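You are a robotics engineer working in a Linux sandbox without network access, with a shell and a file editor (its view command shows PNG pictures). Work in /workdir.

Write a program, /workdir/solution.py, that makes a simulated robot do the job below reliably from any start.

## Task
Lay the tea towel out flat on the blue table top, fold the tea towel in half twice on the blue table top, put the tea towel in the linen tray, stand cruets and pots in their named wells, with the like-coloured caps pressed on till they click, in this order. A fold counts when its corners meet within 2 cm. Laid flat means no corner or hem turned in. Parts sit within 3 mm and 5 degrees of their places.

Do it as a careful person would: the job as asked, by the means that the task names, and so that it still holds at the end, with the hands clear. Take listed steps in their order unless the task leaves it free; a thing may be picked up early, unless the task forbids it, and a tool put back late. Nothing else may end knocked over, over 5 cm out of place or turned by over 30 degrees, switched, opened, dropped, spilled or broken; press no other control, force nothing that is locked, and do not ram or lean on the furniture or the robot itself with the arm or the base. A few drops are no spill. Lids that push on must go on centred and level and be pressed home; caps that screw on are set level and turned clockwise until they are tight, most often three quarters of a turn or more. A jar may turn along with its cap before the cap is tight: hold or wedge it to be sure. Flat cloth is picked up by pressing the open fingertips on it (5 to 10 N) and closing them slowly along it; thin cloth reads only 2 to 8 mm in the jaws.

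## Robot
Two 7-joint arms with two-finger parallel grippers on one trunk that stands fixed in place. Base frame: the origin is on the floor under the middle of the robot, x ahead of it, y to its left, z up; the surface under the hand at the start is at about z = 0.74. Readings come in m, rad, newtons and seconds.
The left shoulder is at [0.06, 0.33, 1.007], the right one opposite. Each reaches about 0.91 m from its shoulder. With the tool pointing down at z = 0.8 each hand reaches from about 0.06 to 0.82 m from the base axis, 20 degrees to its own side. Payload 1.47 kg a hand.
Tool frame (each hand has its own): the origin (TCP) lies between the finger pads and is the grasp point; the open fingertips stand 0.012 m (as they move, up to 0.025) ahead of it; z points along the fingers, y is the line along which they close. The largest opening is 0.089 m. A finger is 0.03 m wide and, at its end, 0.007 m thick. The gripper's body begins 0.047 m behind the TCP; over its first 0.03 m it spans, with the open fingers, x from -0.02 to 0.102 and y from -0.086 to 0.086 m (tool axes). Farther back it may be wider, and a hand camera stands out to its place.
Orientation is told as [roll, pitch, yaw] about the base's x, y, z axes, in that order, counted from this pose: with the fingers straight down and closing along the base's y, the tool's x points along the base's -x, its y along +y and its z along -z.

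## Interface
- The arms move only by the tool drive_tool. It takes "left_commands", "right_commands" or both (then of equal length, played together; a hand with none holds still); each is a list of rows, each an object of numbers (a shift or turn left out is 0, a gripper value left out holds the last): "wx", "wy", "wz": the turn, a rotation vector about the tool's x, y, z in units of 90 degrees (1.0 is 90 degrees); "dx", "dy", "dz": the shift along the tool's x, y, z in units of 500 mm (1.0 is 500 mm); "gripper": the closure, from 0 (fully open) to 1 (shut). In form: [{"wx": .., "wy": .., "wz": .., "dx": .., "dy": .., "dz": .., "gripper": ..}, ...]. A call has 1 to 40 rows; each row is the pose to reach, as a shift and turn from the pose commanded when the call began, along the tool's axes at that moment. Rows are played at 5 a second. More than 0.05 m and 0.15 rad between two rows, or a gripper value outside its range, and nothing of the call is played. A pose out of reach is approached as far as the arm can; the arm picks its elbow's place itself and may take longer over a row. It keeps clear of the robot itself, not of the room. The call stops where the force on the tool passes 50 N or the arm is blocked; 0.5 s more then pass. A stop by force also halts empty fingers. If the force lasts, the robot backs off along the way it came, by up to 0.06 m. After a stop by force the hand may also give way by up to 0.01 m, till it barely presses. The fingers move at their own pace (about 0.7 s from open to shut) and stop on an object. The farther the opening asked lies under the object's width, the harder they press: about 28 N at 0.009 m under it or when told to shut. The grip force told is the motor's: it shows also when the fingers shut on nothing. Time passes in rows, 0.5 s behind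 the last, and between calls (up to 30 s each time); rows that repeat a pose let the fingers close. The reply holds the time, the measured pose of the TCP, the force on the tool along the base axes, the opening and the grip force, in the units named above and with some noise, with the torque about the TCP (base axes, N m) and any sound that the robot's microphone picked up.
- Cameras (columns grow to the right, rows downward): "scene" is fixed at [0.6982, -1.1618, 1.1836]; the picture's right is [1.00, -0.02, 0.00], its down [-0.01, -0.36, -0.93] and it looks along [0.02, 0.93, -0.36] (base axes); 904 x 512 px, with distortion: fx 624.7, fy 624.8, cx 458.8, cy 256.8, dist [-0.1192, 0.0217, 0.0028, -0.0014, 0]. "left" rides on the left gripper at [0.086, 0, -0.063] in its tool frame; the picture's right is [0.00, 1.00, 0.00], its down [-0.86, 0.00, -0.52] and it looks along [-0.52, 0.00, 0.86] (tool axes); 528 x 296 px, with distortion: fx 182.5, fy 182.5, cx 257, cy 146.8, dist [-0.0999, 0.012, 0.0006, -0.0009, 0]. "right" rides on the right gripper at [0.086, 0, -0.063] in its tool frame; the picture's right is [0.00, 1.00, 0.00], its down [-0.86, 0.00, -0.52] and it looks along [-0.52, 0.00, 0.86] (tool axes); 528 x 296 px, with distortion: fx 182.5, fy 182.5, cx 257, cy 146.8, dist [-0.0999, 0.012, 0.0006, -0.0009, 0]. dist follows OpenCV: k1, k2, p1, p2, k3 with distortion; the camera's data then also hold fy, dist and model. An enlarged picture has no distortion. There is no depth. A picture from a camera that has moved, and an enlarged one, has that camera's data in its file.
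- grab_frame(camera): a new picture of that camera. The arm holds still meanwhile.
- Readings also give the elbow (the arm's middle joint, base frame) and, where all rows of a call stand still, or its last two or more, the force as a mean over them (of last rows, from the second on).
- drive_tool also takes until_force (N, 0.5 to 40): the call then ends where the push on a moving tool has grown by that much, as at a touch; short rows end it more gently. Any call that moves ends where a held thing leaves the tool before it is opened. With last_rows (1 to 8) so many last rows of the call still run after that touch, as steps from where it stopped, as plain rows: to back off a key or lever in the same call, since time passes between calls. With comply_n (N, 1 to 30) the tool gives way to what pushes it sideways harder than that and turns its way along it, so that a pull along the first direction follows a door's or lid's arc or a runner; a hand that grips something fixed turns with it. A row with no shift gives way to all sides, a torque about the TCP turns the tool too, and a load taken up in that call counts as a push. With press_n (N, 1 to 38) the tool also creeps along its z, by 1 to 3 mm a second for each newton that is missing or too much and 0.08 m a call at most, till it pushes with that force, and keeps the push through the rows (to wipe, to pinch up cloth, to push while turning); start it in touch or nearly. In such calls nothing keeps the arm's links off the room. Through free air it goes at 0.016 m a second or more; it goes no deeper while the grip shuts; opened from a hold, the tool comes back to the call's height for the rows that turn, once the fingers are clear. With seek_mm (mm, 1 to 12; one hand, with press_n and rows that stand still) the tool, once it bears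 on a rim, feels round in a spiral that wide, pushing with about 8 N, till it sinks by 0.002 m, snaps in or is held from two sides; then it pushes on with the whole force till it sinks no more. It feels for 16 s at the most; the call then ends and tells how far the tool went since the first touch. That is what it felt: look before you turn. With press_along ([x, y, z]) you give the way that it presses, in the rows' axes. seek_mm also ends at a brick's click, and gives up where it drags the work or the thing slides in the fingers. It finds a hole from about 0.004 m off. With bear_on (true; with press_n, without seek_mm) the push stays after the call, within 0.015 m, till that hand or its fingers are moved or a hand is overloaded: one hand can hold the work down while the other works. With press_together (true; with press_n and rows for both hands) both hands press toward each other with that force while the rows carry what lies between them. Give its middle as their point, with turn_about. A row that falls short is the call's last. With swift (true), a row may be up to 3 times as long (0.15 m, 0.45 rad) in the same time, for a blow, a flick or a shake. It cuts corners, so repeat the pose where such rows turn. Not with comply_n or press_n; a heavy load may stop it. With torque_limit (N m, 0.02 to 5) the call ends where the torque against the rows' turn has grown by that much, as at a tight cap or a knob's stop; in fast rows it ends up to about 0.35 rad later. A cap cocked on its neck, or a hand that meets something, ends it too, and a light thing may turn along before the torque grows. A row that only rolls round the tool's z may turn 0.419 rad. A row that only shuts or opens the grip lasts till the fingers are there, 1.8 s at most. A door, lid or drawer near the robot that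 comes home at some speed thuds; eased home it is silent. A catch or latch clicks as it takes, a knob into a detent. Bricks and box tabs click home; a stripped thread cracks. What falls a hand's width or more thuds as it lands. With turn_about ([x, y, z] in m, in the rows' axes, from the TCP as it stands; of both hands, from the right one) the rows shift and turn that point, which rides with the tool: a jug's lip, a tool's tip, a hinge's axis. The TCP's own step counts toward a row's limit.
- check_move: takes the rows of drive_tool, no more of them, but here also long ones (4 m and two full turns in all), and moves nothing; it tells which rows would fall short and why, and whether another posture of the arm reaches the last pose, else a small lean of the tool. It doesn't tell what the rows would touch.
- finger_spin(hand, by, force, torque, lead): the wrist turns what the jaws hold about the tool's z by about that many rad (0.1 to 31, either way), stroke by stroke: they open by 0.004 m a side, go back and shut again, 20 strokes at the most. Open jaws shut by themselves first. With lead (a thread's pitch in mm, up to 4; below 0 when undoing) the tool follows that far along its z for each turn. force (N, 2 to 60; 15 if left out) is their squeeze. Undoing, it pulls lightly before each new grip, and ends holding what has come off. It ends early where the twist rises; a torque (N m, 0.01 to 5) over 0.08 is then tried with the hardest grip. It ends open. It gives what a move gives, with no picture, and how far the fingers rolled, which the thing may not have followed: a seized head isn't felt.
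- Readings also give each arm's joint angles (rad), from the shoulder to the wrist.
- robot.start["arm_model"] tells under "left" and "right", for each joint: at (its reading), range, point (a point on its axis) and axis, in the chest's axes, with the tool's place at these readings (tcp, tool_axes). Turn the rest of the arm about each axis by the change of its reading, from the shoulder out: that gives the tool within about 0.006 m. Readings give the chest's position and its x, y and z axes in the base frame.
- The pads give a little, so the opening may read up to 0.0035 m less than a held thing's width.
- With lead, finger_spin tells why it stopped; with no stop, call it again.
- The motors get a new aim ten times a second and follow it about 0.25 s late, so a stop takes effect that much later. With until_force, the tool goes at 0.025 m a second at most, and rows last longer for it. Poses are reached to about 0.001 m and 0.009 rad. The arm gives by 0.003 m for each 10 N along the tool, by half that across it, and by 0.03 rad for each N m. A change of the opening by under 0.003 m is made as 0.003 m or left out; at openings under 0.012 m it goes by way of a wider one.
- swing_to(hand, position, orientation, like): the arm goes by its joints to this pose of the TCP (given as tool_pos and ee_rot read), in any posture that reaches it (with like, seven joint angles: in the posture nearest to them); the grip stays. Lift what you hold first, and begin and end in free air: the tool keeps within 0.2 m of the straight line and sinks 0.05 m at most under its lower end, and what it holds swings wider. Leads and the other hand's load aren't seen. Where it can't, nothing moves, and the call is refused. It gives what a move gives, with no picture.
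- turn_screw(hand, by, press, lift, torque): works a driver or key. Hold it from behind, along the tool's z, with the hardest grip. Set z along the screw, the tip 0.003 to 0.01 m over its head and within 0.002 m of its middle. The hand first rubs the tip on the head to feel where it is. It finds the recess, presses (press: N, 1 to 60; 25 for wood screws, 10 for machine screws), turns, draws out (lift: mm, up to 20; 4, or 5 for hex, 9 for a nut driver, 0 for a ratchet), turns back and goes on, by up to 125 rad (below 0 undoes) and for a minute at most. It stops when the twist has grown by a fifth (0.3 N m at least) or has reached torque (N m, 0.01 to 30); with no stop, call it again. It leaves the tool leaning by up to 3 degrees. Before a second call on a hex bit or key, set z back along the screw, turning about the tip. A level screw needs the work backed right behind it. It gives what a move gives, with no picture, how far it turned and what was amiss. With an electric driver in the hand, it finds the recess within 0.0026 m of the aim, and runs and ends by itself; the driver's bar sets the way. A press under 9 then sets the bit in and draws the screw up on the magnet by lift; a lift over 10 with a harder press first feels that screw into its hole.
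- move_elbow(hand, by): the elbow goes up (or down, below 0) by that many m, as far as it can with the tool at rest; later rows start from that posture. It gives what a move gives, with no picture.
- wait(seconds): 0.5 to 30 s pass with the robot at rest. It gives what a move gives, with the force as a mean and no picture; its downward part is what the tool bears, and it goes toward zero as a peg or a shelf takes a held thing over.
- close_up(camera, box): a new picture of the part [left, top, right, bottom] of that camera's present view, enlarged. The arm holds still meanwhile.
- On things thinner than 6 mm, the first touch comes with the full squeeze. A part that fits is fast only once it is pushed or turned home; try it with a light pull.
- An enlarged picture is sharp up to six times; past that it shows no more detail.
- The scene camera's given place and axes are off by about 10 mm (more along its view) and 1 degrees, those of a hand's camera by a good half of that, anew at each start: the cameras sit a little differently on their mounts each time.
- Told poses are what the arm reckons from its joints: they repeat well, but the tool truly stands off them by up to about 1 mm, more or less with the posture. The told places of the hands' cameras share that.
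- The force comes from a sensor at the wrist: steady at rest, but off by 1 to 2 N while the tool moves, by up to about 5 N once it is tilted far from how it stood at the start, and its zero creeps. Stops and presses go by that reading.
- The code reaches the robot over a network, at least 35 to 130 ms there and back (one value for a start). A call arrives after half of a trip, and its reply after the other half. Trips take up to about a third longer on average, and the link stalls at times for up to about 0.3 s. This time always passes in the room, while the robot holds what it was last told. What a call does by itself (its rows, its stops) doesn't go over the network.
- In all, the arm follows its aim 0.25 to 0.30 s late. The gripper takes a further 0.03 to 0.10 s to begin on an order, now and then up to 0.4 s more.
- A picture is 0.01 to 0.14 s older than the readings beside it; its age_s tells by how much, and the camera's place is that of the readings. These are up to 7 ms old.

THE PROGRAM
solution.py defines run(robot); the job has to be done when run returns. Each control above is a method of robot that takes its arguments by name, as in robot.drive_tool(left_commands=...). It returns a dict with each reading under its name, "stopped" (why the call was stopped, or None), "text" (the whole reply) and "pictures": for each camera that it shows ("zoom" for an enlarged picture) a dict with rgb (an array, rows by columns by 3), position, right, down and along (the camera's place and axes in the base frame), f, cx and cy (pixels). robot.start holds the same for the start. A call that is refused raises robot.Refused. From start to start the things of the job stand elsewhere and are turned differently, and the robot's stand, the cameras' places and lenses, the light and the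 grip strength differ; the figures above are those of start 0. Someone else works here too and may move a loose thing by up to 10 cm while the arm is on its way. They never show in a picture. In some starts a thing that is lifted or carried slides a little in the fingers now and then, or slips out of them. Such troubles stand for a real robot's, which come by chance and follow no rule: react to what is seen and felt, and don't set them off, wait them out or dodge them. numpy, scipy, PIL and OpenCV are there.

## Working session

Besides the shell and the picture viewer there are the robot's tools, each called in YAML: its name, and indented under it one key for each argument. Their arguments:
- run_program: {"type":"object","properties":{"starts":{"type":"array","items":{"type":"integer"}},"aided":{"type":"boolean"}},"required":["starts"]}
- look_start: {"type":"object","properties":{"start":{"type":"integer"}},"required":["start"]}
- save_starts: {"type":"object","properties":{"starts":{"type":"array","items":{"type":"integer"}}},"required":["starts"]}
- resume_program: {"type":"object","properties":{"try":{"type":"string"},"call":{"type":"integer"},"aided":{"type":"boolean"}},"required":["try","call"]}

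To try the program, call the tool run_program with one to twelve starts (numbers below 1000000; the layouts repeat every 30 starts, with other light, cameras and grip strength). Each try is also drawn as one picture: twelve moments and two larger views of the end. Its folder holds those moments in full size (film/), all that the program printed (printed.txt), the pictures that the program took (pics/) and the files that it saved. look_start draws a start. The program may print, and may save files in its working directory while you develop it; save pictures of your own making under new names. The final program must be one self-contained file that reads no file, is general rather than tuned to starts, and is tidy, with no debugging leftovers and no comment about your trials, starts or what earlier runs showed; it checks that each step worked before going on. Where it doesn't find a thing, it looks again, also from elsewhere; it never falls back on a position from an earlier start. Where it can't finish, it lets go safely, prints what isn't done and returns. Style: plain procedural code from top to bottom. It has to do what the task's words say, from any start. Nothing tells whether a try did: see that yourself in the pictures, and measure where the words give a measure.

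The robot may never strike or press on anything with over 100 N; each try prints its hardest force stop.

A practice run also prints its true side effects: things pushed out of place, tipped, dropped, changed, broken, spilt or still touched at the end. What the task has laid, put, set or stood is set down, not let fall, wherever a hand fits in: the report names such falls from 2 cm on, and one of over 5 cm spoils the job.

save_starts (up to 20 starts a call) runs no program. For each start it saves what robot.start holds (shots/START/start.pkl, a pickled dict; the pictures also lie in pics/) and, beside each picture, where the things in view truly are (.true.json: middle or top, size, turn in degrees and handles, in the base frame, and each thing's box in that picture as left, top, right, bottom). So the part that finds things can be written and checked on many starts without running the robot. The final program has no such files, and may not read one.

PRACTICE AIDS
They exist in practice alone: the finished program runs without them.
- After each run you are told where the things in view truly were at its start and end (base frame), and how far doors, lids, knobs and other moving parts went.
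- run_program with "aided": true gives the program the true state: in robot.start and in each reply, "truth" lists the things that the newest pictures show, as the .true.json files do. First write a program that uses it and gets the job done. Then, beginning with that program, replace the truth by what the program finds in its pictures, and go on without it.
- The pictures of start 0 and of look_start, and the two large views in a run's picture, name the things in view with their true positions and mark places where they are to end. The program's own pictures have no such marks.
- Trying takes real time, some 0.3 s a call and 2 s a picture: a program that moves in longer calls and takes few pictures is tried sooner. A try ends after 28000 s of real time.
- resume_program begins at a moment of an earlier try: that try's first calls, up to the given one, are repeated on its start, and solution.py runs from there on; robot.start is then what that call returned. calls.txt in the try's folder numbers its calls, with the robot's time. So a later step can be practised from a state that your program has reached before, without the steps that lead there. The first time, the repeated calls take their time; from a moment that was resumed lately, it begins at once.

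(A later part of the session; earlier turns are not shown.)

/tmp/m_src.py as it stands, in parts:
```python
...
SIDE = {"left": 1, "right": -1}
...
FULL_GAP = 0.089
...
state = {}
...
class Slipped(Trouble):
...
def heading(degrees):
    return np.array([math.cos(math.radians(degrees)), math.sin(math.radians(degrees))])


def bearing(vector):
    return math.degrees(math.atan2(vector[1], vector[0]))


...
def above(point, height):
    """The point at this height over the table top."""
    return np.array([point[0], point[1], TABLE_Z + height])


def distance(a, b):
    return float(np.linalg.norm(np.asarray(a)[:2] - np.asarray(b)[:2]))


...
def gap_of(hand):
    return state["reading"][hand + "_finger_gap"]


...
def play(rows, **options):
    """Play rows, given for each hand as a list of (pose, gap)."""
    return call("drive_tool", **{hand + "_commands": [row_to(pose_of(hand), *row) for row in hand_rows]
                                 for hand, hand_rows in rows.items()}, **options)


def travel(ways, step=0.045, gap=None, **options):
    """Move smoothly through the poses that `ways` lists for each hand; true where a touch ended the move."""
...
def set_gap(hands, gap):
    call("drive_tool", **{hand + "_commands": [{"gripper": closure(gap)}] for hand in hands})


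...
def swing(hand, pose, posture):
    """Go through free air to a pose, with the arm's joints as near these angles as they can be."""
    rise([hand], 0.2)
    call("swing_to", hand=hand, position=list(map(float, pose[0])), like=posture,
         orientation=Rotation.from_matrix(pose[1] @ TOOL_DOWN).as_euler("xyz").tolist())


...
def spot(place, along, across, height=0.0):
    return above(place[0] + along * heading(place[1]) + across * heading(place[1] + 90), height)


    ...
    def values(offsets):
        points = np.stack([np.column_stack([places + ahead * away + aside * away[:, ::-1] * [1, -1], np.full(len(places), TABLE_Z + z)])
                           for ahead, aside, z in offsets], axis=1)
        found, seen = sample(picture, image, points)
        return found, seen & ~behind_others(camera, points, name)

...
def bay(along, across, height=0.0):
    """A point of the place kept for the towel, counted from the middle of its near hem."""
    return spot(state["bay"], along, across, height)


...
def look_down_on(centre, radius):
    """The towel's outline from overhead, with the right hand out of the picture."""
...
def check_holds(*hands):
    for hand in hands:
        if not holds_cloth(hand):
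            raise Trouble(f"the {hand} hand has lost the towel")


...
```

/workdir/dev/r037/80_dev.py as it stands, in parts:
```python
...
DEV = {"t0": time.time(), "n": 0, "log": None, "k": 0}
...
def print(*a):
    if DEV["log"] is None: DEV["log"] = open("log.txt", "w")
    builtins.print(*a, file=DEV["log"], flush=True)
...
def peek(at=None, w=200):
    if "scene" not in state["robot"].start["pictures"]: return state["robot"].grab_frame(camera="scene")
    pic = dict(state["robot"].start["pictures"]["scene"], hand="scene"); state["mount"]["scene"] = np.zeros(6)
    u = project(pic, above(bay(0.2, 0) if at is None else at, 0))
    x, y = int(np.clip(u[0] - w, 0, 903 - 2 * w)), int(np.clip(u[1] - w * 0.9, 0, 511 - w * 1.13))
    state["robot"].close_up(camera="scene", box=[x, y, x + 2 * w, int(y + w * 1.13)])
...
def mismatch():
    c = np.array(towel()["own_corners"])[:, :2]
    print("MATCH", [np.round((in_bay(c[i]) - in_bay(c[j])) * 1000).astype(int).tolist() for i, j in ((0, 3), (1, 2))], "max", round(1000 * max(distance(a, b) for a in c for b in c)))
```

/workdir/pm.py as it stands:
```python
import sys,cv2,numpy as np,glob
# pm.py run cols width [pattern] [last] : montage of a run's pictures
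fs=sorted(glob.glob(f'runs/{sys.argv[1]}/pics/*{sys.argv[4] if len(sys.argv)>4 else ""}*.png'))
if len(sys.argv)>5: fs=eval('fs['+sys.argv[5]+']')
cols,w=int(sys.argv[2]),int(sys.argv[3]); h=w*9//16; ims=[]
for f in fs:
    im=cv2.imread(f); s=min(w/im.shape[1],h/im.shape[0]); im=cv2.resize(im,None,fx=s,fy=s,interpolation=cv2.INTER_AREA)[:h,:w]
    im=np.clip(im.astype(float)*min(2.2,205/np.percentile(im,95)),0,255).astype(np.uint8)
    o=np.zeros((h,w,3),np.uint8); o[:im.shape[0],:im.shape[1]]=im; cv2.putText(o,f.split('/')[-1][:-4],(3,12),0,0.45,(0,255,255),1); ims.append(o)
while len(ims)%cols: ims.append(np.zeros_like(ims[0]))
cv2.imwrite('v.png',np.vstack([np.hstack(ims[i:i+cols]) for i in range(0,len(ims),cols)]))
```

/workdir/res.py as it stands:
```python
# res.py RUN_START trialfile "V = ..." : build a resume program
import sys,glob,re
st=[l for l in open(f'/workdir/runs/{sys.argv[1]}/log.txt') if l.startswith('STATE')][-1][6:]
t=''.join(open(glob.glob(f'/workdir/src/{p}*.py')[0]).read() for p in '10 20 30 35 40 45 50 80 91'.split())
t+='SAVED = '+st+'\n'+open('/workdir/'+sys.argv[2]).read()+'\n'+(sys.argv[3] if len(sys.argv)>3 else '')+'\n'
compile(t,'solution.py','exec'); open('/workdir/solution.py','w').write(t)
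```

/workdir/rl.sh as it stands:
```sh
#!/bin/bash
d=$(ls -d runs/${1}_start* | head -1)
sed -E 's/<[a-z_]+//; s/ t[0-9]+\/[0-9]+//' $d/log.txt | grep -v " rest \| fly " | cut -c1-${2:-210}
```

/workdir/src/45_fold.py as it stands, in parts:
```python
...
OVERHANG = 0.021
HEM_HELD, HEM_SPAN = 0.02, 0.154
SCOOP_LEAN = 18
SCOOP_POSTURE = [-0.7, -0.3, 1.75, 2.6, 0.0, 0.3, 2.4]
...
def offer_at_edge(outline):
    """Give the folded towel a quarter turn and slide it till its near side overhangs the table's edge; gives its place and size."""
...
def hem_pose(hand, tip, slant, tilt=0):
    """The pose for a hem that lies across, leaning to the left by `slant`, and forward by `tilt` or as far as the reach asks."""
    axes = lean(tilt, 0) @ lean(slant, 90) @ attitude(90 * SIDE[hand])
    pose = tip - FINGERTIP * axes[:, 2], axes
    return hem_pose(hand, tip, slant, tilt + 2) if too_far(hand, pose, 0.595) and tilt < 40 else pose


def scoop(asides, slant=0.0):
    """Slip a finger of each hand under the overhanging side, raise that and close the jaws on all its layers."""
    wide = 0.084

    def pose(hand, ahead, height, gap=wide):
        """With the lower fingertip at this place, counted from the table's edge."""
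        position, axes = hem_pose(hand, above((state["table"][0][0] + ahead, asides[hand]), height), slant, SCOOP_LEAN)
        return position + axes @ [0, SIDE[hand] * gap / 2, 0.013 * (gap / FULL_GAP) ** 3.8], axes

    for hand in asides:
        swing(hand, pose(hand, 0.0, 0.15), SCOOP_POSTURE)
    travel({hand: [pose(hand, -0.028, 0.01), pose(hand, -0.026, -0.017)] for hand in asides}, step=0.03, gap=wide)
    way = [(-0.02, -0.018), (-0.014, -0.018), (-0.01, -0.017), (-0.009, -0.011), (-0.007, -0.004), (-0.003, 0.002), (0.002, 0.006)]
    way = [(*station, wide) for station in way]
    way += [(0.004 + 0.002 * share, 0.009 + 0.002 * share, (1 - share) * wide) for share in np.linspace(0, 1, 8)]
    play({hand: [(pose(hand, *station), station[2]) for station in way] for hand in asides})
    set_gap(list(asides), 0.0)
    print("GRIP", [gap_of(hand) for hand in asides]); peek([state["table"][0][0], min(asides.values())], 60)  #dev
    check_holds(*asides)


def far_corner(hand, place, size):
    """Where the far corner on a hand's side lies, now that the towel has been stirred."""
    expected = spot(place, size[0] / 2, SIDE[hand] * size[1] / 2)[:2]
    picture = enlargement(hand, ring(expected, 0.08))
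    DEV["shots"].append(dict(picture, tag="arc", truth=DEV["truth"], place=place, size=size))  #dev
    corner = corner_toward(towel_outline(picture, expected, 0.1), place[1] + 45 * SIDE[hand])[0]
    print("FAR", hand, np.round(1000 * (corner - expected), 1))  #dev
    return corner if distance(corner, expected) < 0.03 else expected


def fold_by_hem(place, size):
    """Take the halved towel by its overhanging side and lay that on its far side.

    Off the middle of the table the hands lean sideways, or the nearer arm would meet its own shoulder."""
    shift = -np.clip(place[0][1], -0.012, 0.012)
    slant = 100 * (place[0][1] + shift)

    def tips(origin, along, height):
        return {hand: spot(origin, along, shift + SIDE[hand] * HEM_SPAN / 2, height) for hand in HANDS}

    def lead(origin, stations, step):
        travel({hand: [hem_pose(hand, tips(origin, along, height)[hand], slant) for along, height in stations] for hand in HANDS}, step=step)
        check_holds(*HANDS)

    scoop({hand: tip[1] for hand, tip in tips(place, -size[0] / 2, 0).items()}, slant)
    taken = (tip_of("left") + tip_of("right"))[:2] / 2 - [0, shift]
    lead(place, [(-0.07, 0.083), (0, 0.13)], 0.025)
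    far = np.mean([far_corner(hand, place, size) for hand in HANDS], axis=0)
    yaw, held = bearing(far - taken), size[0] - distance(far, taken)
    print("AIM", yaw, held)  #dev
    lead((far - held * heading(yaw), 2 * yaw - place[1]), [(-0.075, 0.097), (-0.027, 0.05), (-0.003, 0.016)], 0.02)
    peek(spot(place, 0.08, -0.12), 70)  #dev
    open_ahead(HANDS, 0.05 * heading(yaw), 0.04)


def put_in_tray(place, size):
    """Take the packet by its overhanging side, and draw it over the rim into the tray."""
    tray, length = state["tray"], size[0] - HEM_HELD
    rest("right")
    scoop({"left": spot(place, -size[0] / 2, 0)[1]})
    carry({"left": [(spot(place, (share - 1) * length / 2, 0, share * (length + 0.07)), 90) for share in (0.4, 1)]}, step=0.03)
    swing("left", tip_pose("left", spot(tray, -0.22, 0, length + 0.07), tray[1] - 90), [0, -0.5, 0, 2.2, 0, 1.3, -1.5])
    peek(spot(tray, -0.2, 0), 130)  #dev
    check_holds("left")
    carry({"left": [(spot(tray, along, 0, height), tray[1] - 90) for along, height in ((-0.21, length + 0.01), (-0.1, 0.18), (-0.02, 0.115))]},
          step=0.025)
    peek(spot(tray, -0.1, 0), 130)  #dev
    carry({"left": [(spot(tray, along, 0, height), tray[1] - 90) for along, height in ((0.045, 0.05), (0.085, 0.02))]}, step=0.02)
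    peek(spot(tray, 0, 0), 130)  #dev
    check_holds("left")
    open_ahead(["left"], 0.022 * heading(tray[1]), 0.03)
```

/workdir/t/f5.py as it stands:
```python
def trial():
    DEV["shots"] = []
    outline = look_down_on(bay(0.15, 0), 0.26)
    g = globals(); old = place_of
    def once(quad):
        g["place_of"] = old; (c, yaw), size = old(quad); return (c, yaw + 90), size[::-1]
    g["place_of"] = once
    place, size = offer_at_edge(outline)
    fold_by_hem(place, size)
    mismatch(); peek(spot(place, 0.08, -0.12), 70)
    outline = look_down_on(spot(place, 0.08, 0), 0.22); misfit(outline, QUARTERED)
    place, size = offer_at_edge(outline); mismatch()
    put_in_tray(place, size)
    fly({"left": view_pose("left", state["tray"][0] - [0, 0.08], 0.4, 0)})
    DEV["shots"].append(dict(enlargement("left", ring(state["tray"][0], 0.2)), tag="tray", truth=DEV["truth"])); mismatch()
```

View /workdir/v.png

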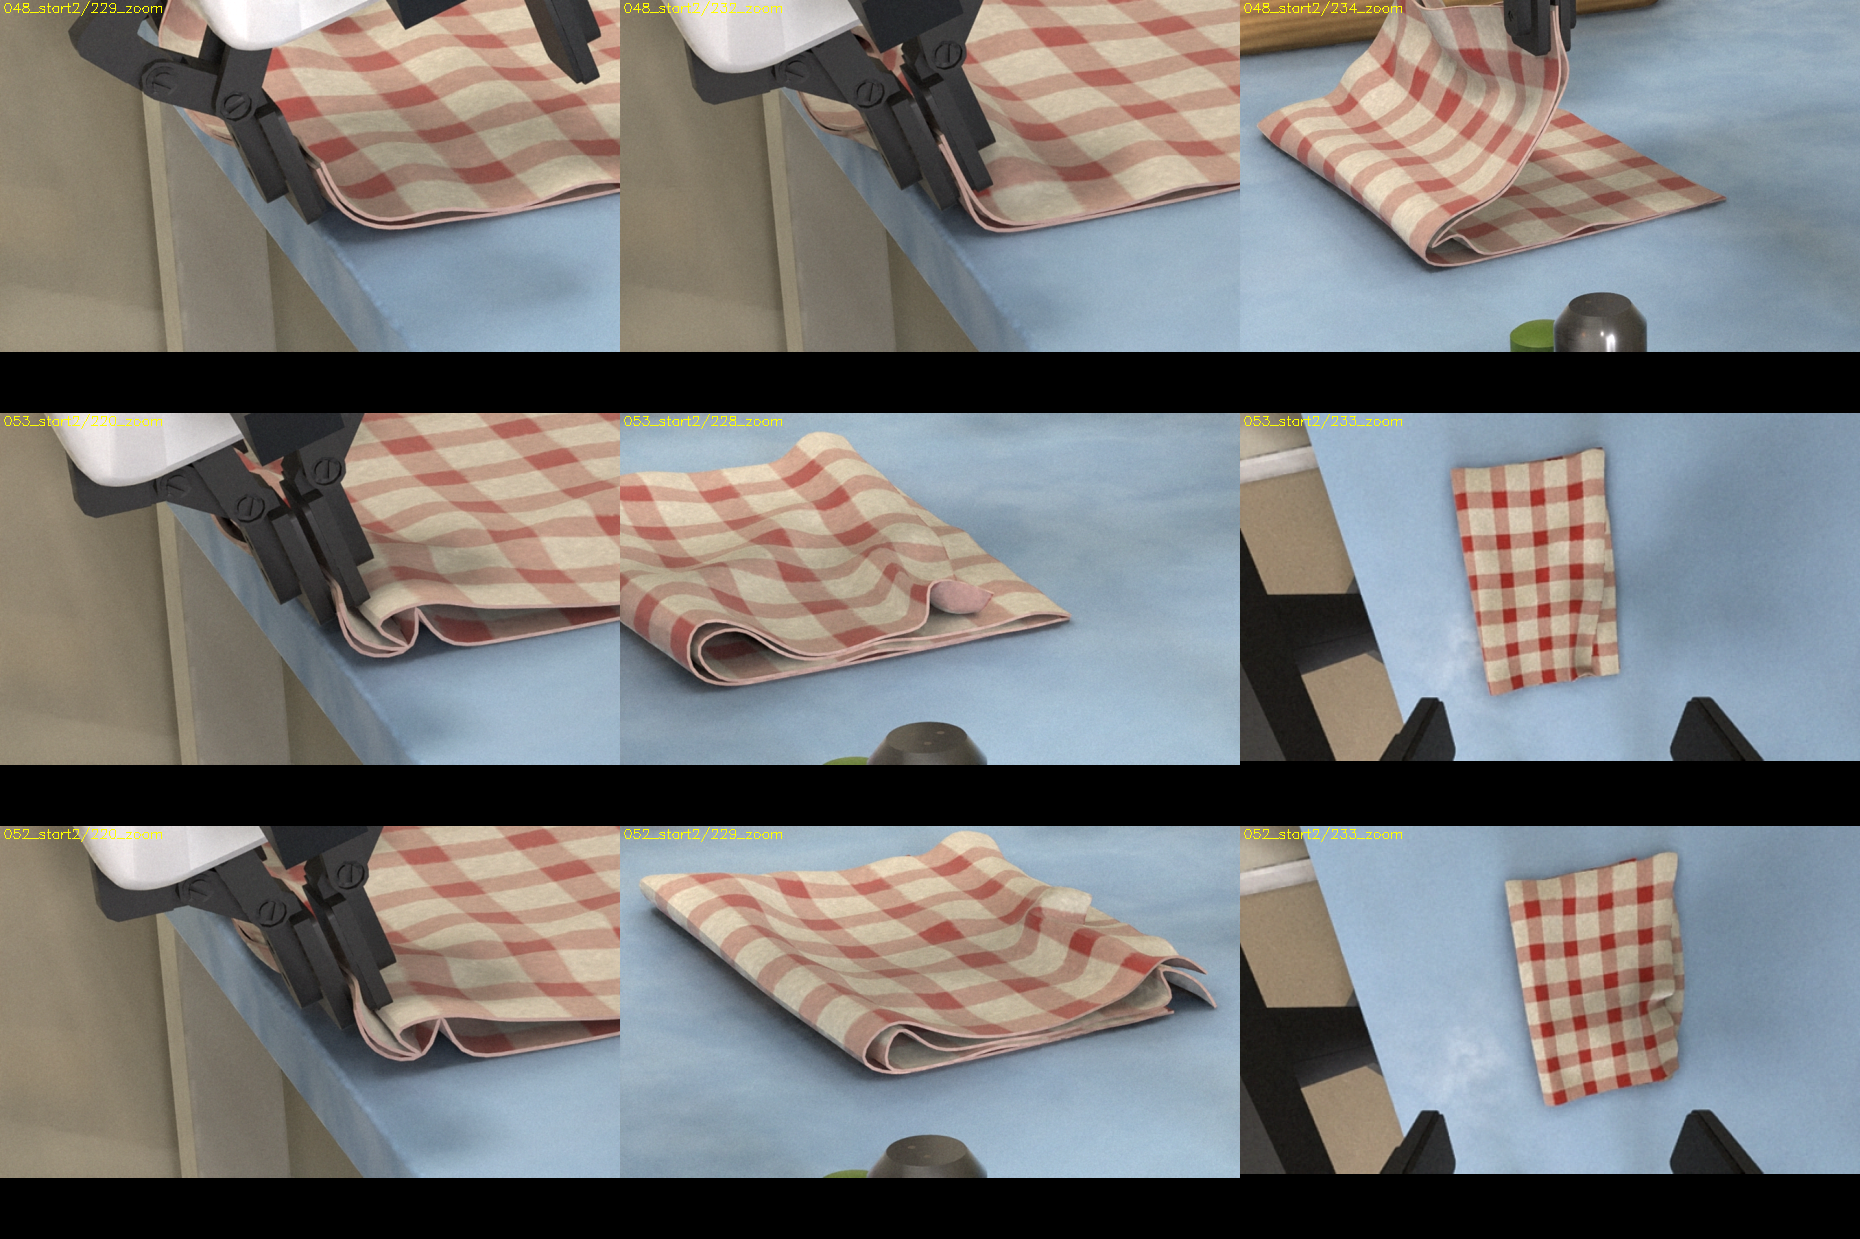

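```bash
cd /workdir && cp src/45_fold.py dev/45_fold_053.py && python3 - <<'E'
import re
p='src/45_fold.py'; t=open(p).read()
a=t.index('def scoop('); b=t.index('def far_corner')
t=t[:a]+'''def scoop(hems, slant=0.0):
    """Raise the overhanging side on one finger of each hand, at these points of it, and close the jaws on all its layers."""
    wide = 0.084

    def pose(hand, push, height, gap=wide):
        """With the lower fingertip at this height, and so far ahead of where its pad first meets the hem."""
        position, axes = hem_pose(hand, above(hems[hand][:2] + [0.006 + push, 0], height), slant, SCOOP_LEAN)
        return position + axes @ [0, SIDE[hand] * gap / 2, 0.013 * (gap / FULL_GAP) ** 3.8], axes

    for hand in hems:
        swing(hand, pose(hand, 0.015, 0.15), SCOOP_POSTURE)
    travel({hand: [pose(hand, -0.013, 0.01), pose(hand, -0.011, -0.017)] for hand in hems}, step=0.03, gap=wide)
    for way in DEV["ways"]:
        way = [(*station, wide)[:3] for station in way]
        play({hand: [(pose(hand, *station), station[2]) for station in way] for hand in hems})
        peek([state["table"][0][0] + 0.03, min(h[1] for h in hems.values()) - 0.03], 50)  #dev
    set_gap(list(hems), 0.0)
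    print("GRIP", [gap_of(hand) for hand in hems]); peek([state["table"][0][0] + 0.03, min(h[1] for h in hems.values()) - 0.03], 50)  #dev
    check_holds(*hems)


'''+t[b:]
t=t.replace('scoop({hand: tip[1] for hand, tip in tips(place, -size[0] / 2, 0).items()}, slant)','scoop(tips(place, -size[0] / 2, 0), slant)')
t=t.replace('scoop({"left": spot(place, -size[0] / 2, 0)[1]})','scoop({"left": spot(place, -size[0] / 2, 0)})')
open(p,'w').write(t)
E
cat > t/f6.py <<'E'
def closing(a, b, g0, g1, n):
    return [(a[0] + s * (b[0] - a[0]), a[1] + s * (b[1] - a[1]), g0 + s * (g1 - g0)) for s in np.arange(1, n + 1) / n]
def trial():
    DEV["shots"] = []
    DEV["ways"] = WAYS
    outline = look_down_on(bay(0.15, 0), 0.26)
    g = globals(); old = place_of
    def once(quad):
        g["place_of"] = old; (c, yaw), size = old(quad); return (c, yaw + 90), size[::-1]
    g["place_of"] = once
    place, size = offer_at_edge(outline)
    fold_by_hem(place, size)
    mismatch(); peek(spot(place, 0.08, -0.12), 70)
E
python3 res.py 037_start2 t/f6.py 'WAYS = [[(-0.004,-0.018),(0.002,-0.018),(0.005,-0.016)], [(0.006,-0.010),(0.008,-0.003),(0.010,0.004)], [(0.013,0.011),(0.017,0.017)], closing((0.017,0.017),(0.019,0.018),0.084,0.024,10), closing((0.019,0.018),(0.026,0.018),0.024,0.0,4)]'
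```

```text
(no output)
```

resume_program:
  try: "037_start2"
  call: 159
  aided: true

```text
start 2: the program ran to its end; ended at 370 s after 40 calls; force stops 0; side effects: none; picture: runs/054_start2/film.png
truly, at the start (base frame, m): tea towel middle [0.581, -0.034, 0.762], its own corners [[0.698, -0.042, 0.741], [0.631, 0.011, 0.741], [0.455, -0.114, 0.741], [0.541, -0.016, 0.796]], 19% lying open; blue table top top [0.68, 0.0, 0.74], turned 90.0 degrees; linen tray top [0.63, 0.384, 0.745], turned 176.0 degrees; wooden cruet stand middle [0.738, -0.421, 0.752], turned 144.0 degrees; oil cruet middle [0.618, -0.153, 0.791], turned -157.0 degrees; vinegar cruet middle [0.442, -0.494, 0.791], turned 171.0 degrees; salt pot middle [0.415, -0.425, 0.77], turned 157.0 degrees; pepper pot middle [0.45, -0.314, 0.77], turned -113.0 degrees; green cruet cap middle [0.458, -0.241, 0.75], turned -139.0 degrees; purple cruet cap middle [0.523, -0.406, 0.75], turned 154.0 degrees; red thumb nut middle [0.47, -0.64, 0.748], turned 90.0 degrees; red thumb nut middle [0.56, -0.64, 0.748], turned 90.0 degrees; silver trough middle [0.45, -0.703, 0.748], turned -90.0 degrees; linen tray middle [0.63, 0.384, 0.765], turned 176.0 degrees
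truly, at the end (base frame, m): tea towel middle [0.544, -0.001, 0.745], its own corners [[0.627, -0.113, 0.741], [0.608, -0.115, 0.746], [0.617, -0.116, 0.744], [0.623, -0.117, 0.743]], 26% lying open; blue table top top [0.68, 0.0, 0.74], turned 90.0 degrees; linen tray top [0.63, 0.384, 0.745], turned 176.0 degrees; wooden cruet stand middle [0.738, -0.421, 0.752], turned 144.0 degrees; oil cruet middle [0.621, -0.32, 0.791], turned -172.0 degrees; vinegar cruet middle [0.442, -0.494, 0.791], turned 171.0 degrees; salt pot middle [0.415, -0.425, 0.77], turned 157.0 degrees; pepper pot middle [0.45, -0.314, 0.77], turned -113.0 degrees; green cruet cap middle [0.458, -0.241, 0.75], turned -139.0 degrees; purple cruet cap middle [0.523, -0.406, 0.75], turned 154.0 degrees; linen tray middle [0.63, 0.384, 0.765], turned 176.0 degrees
```

```bash
cd /workdir && ./rl.sh 054 230 | grep -v " rise \| swing \|FRONT\|LOOK\|set_gap" | tail -24; python3 pm.py 054_start2 3 620 zoom -10:
```

```text
1 resume C[[314,-118,1],[-4,-106,2],[-5,-108,4],[310,-121,4]] o0.50
9 slide L[409,82,772] F[0,0,0] g0.0/21 R[618,-80,772] F[0,0,0] g0.0/23 C[[314,-118,1],[-4,-106,2],[-5,-108,4],[310,-121,4]] o0.50
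10 slide L[356,77,766] F[1,0,3] g0.0/21 R[573,-76,766] F[1,0,3] g0.0/23 C[[269,-112,1],[-43,-113,-2],[-45,-115,0],[266,-116,5]] o0.51
OVERHANG [0.021 0.022] [0.316 0.234] -0.33744221442462136 0.0025242872937113045
MATCH [[3, 3], [2, 2]] max 314
20 scoop L[339,79,749] F[0,-1,0] g84.0/0 R[338,-75,750] F[0,-1,1] g83.6/0 C[[269,-113,1],[-43,-113,-2],[-45,-115,0],[266,-116,4]] o0.51
21 scoop L[356,78,752] F[0,0,0] g84.0/0 R[354,-77,750] F[0,-1,0] g83.6/0 C[[269,-113,1],[-42,-113,-1],[-44,-115,1],[266,-116,4]] o0.50
23 scoop L[360,78,770] F[0,-1,0] g84.0/0 R[358,-75,771] F[0,-1,1] g83.6/0 C[[269,-113,1],[-37,-111,16],[-37,-113,19],[266,-116,4]] o0.50
25 scoop L[368,78,784] F[0,-1,0] g84.0/0 R[367,-76,783] F[0,-1,1] g83.6/0 C[[269,-113,1],[-29,-110,29],[-28,-112,32],[266,-116,4]] o0.49
27 scoop L[337,78,785] F[0,0,0] g24.0/0 R[337,-76,786] F[0,0,0] g24.5/0 C[[269,-113,1],[-26,-110,31],[-25,-112,33],[266,-116,4]] o0.49
29 scoop L[334,77,782] F[0,-1,1] g2.7/26 R[332,-76,782] F[0,-1,1] g2.4/27 C[[269,-113,1],[-25,-109,30],[-24,-112,32],[266,-116,4]] o0.48
GRIP [0.0027, 0.0024]
33 lead L[467,77,896] F[0,0,0] g2.7/26 R[466,-76,895] F[0,1,0] g2.4/27 C[[269,-113,1],[105,-108,144],[106,-111,146],[266,-116,4]] o0.30
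CORNER [0.629 0.116] 43 94 3.0 1.0 True
FAR left [ 4. -2.]
CORNER [ 0.622 -0.117] -45 90 3.0 1.5 True
FAR right [-2. -2.]
AIM -0.6494467901511835 0.03134024
36 lead L[592,74,780] F[0,0,1] g2.7/26 R[591,-79,782] F[0,0,3] g2.7/27 C[[271,-113,1],[230,-111,32],[240,-113,33],[267,-116,5]] o0.26
38 open_ahead L[642,74,780] F[0,0,0] g39.6/0 R[640,-80,781] F[0,0,0] g39.6/0 C[[271,-113,1],[252,-115,6],[261,-116,4],[267,-117,3]] o0.26
MATCH [[4, 4], [-9, 1]] max 19
```

View /workdir/v.png

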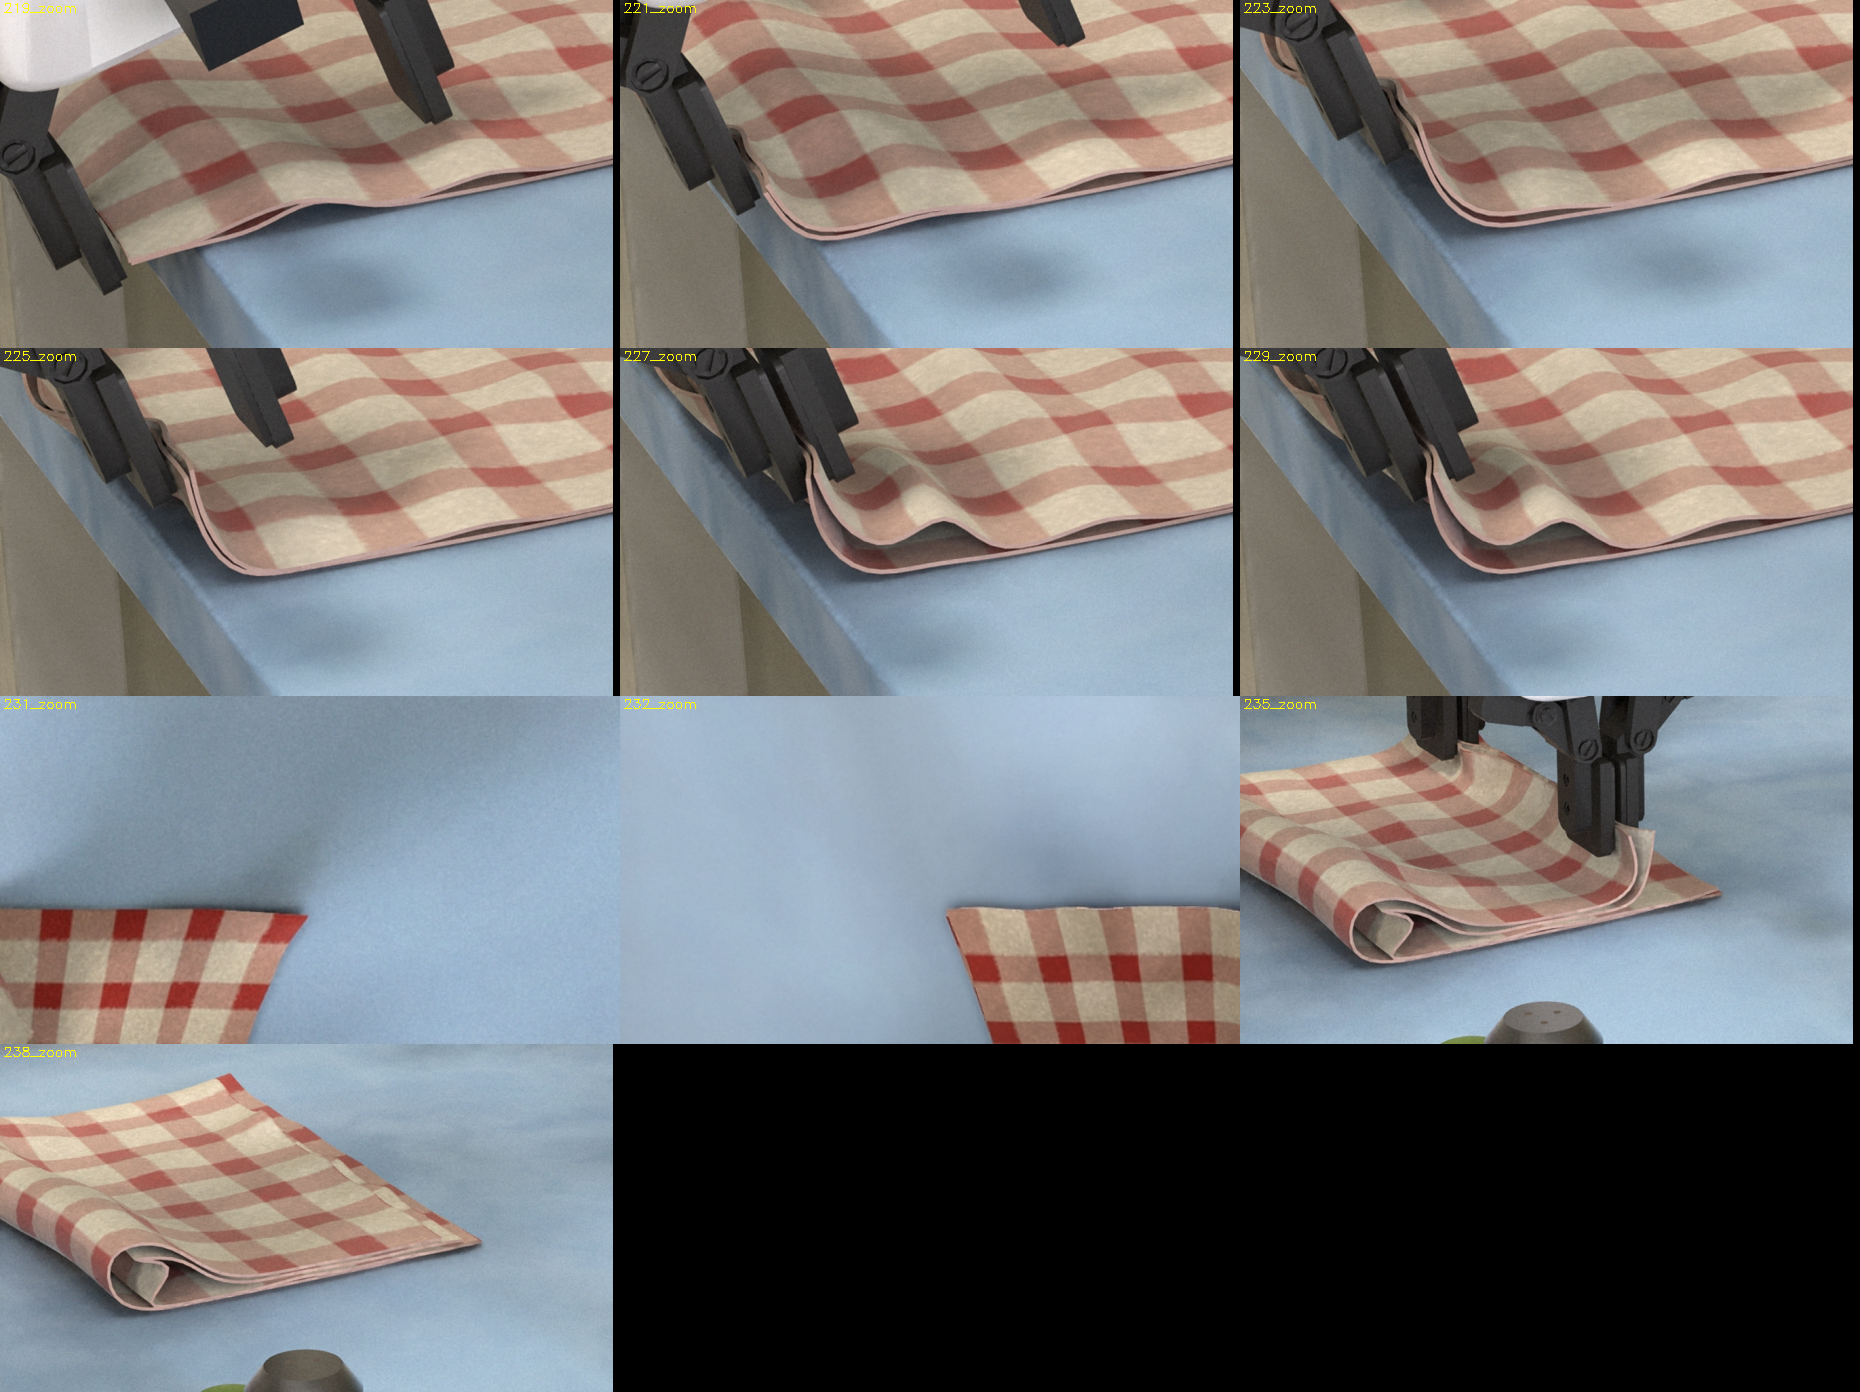

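```bash
cd /workdir && python3 - <<'E'
p='src/45_fold.py'; t=open(p).read()
a=t.index('    for way in DEV["ways"]:'); b=t.index('    set_gap(list(hems), 0.0)')
t=t[:a]+'''    way = [(-0.004, -0.018), (0.002, -0.018), (0.005, -0.016), (0.006, -0.01), (0.008, -0.003), (0.01, 0.004), (0.012, 0.011), (0.015, 0.017)]
    way = [(*station, wide) for station in way] + [(0.015, 0.018, gap) for gap in np.linspace(wide, 0, 18)]
    play({hand: [(pose(hand, *station), station[2]) for station in way] for hand in hems})
'''+t[b:]
t=t.replace('''    yaw, held = bearing(far - taken), size[0] - distance(far, taken)
    print("AIM", yaw, held)  #dev
    lead((far - held * heading(yaw), 2 * yaw - place[1])''','''    yaw = bearing(far - taken)
    print("AIM", yaw, size[0] - distance(far, taken))  #dev
    lead((far - HEM_HELD * heading(yaw), 2 * yaw - place[1])''')
t=t.replace("HEM_HELD, HEM_SPAN = 0.02, 0.154","HEM_HELD, HEM_SPAN = 0.018, 0.154")
open(p,'w').write(t)
E
python3 res.py 037_start2 t/f5.py
```

```text
(no output)
```

resume_program:
  try: "037_start2"
  call: 159
  aided: true

```text
start 2: the program ran to its end; ended at 440 s after 61 calls; force stops 0; side effects: none; picture: runs/055_start2/film.png
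truly, at the start (base frame, m): tea towel middle [0.581, -0.034, 0.762], its own corners [[0.698, -0.042, 0.741], [0.631, 0.011, 0.741], [0.455, -0.114, 0.741], [0.541, -0.016, 0.796]], 19% lying open; blue table top top [0.68, 0.0, 0.74], turned 90.0 degrees; linen tray top [0.63, 0.384, 0.745], turned 176.0 degrees; wooden cruet stand middle [0.738, -0.421, 0.752], turned 144.0 degrees; oil cruet middle [0.618, -0.153, 0.791], turned -157.0 degrees; vinegar cruet middle [0.442, -0.494, 0.791], turned 171.0 degrees; salt pot middle [0.415, -0.425, 0.77], turned 157.0 degrees; pepper pot middle [0.45, -0.314, 0.77], turned -113.0 degrees; green cruet cap middle [0.458, -0.241, 0.75], turned -139.0 degrees; purple cruet cap middle [0.523, -0.406, 0.75], turned 154.0 degrees; red thumb nut middle [0.47, -0.64, 0.748], turned 90.0 degrees; red thumb nut middle [0.56, -0.64, 0.748], turned 90.0 degrees; silver trough middle [0.45, -0.703, 0.748], turned -90.0 degrees; linen tray middle [0.63, 0.384, 0.765], turned 176.0 degrees
truly, at the end (base frame, m): tea towel middle [0.615, 0.388, 0.749], its own corners [[0.492, 0.325, 0.746], [0.491, 0.338, 0.752], [0.491, 0.325, 0.75], [0.493, 0.326, 0.748]], 26% lying open; blue table top top [0.68, 0.0, 0.74], turned 90.0 degrees; linen tray top [0.63, 0.384, 0.745], turned 176.0 degrees; wooden cruet stand middle [0.738, -0.421, 0.752], turned 144.0 degrees; oil cruet middle [0.621, -0.32, 0.791], turned -172.0 degrees; vinegar cruet middle [0.442, -0.494, 0.791], turned 171.0 degrees; salt pot middle [0.415, -0.425, 0.77], turned 157.0 degrees; pepper pot middle [0.45, -0.314, 0.77], turned -113.0 degrees; green cruet cap middle [0.458, -0.241, 0.75], turned -139.0 degrees; purple cruet cap middle [0.523, -0.406, 0.75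], turned 154.0 degrees; linen tray middle [0.63, 0.384, 0.765], turned 176.0 degrees; red thumb nut middle [0.47, -0.64, 0.748], turned 90.0 degrees; silver trough middle [0.45, -0.703, 0.748], turned -90.0 degrees; red thumb nut middle [0.56, -0.64, 0.748], turned 90.0 degrees
```

```bash
cd /workdir && ./rl.sh 055 230 | grep -v " rise \| swing \|FRONT\|LOOK\|set_gap" | tail -40; python3 pm.py 055_start2 3 620 zoom -12:
```

```text
1 resume C[[314,-118,1],[-4,-106,2],[-5,-108,4],[310,-121,4]] o0.50
9 slide L[410,83,772] F[0,-1,0] g0.0/21 R[619,-80,772] F[0,0,0] g0.0/22 C[[314,-118,1],[-4,-106,2],[-5,-108,4],[310,-121,4]] o0.50
10 slide L[356,76,766] F[1,0,5] g0.0/21 R[572,-76,767] F[1,0,3] g0.0/23 C[[269,-112,1],[-43,-113,-2],[-44,-115,0],[266,-115,5]] o0.51
OVERHANG [0.02  0.022] [0.316 0.234] -0.3967771782697767 0.002746341687035851
MATCH [[4, 3], [1, 2]] max 314
20 scoop L[340,78,750] F[0,-1,0] g84.0/0 R[338,-76,750] F[0,-1,0] g83.6/0 C[[270,-113,1],[-43,-113,-2],[-44,-115,0],[266,-116,4]] o0.51
21 scoop L[323,79,781] F[0,-1,0] g2.4/28 R[322,-77,781] F[0,-1,0] g2.7/28 C[[270,-113,1],[-32,-110,28],[-32,-112,30],[266,-116,4]] o0.50
GRIP [0.0024, 0.0027]
24 lead L[468,77,895] F[0,-1,0] g2.4/28 R[467,-76,896] F[0,0,0] g2.7/28 C[[270,-113,1],[106,-110,143],[107,-112,144],[266,-116,4]] o0.30
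CORNER [0.632 0.117] 42 92 2.2 0.7 True
FAR left [ 5.5 -2. ]
CORNER [ 0.623 -0.117] -46 92 1.5 0.5 True
FAR right [-2. -2.]
AIM -0.7856835847217585 0.019604594
27 lead L[607,73,782] F[-1,0,4] g2.7/28 R[606,-80,782] F[1,0,3] g2.7/28 C[[271,-113,1],[235,-105,29],[252,-116,31],[268,-116,4]] o0.25
29 open_ahead L[656,73,780] F[0,0,0] g39.6/0 R[653,-81,780] F[0,0,0] g39.6/0 C[[270,-113,1],[266,-117,7],[273,-119,4],[267,-117,3]] o0.26
MATCH [[3, 4], [-7, 2]] max 7
FIT [157. 239.] [2. 4. 3. 2.] [-4.  8.]
37 slide L[594,71,772] F[0,0,0] g0.0/23 R[513,-67,772] F[0,0,1] g0.0/23 C[[270,-114,1],[266,-117,7],[273,-119,4],[267,-117,3]] o0.26
38 slide L[357,39,769] F[1,0,3] g0.0/23 R[495,-38,768] F[0,0,3] g0.0/23 C[[186,75,1],[189,71,6],[191,78,4],[189,72,3]] o0.26
OVERHANG [0.023 0.023] [0.239 0.157] -0.04108140388839063 0.0010332930619587045
MATCH [[-3, 4], [-2, -6]] max 6
MATCH [[-3, 4], [-2, -6]] max 6
47 scoop L[338,2,749] F[0,0,0] g84.0/0 C[[186,75,1],[188,71,6],[190,77,4],[189,71,3]] o0.26
48 scoop L[321,1,782] F[0,0,0] g3.2/28 C[[184,74,1],[187,70,6],[189,77,4],[187,71,3]] o0.24
GRIP [0.0032]
51 put_in_tray L[426,0,1056] F[0,-1,0] g3.2/27 C[[42,63,63],[64,54,64],[60,60,62],[51,62,64]] o0.05
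54 put_in_tray L[612,387,880] F[-1,0,0] g3.2/28 C[[82,327,1],[79,338,3],[79,325,2],[81,328,2]] o0.20
56 put_in_tray L[716,379,785] F[-1,0,0] g3.2/28 C[[136,325,6],[135,338,12],[135,325,10],[138,326,8]] o0.25
58 open_ahead L[739,378,785] F[0,0,1] g29.9/0 C[[136,325,6],[135,338,12],[135,325,10],[137,326,8]] o0.26
MATCH [[-1, -1], [0, 13]] max 13
```

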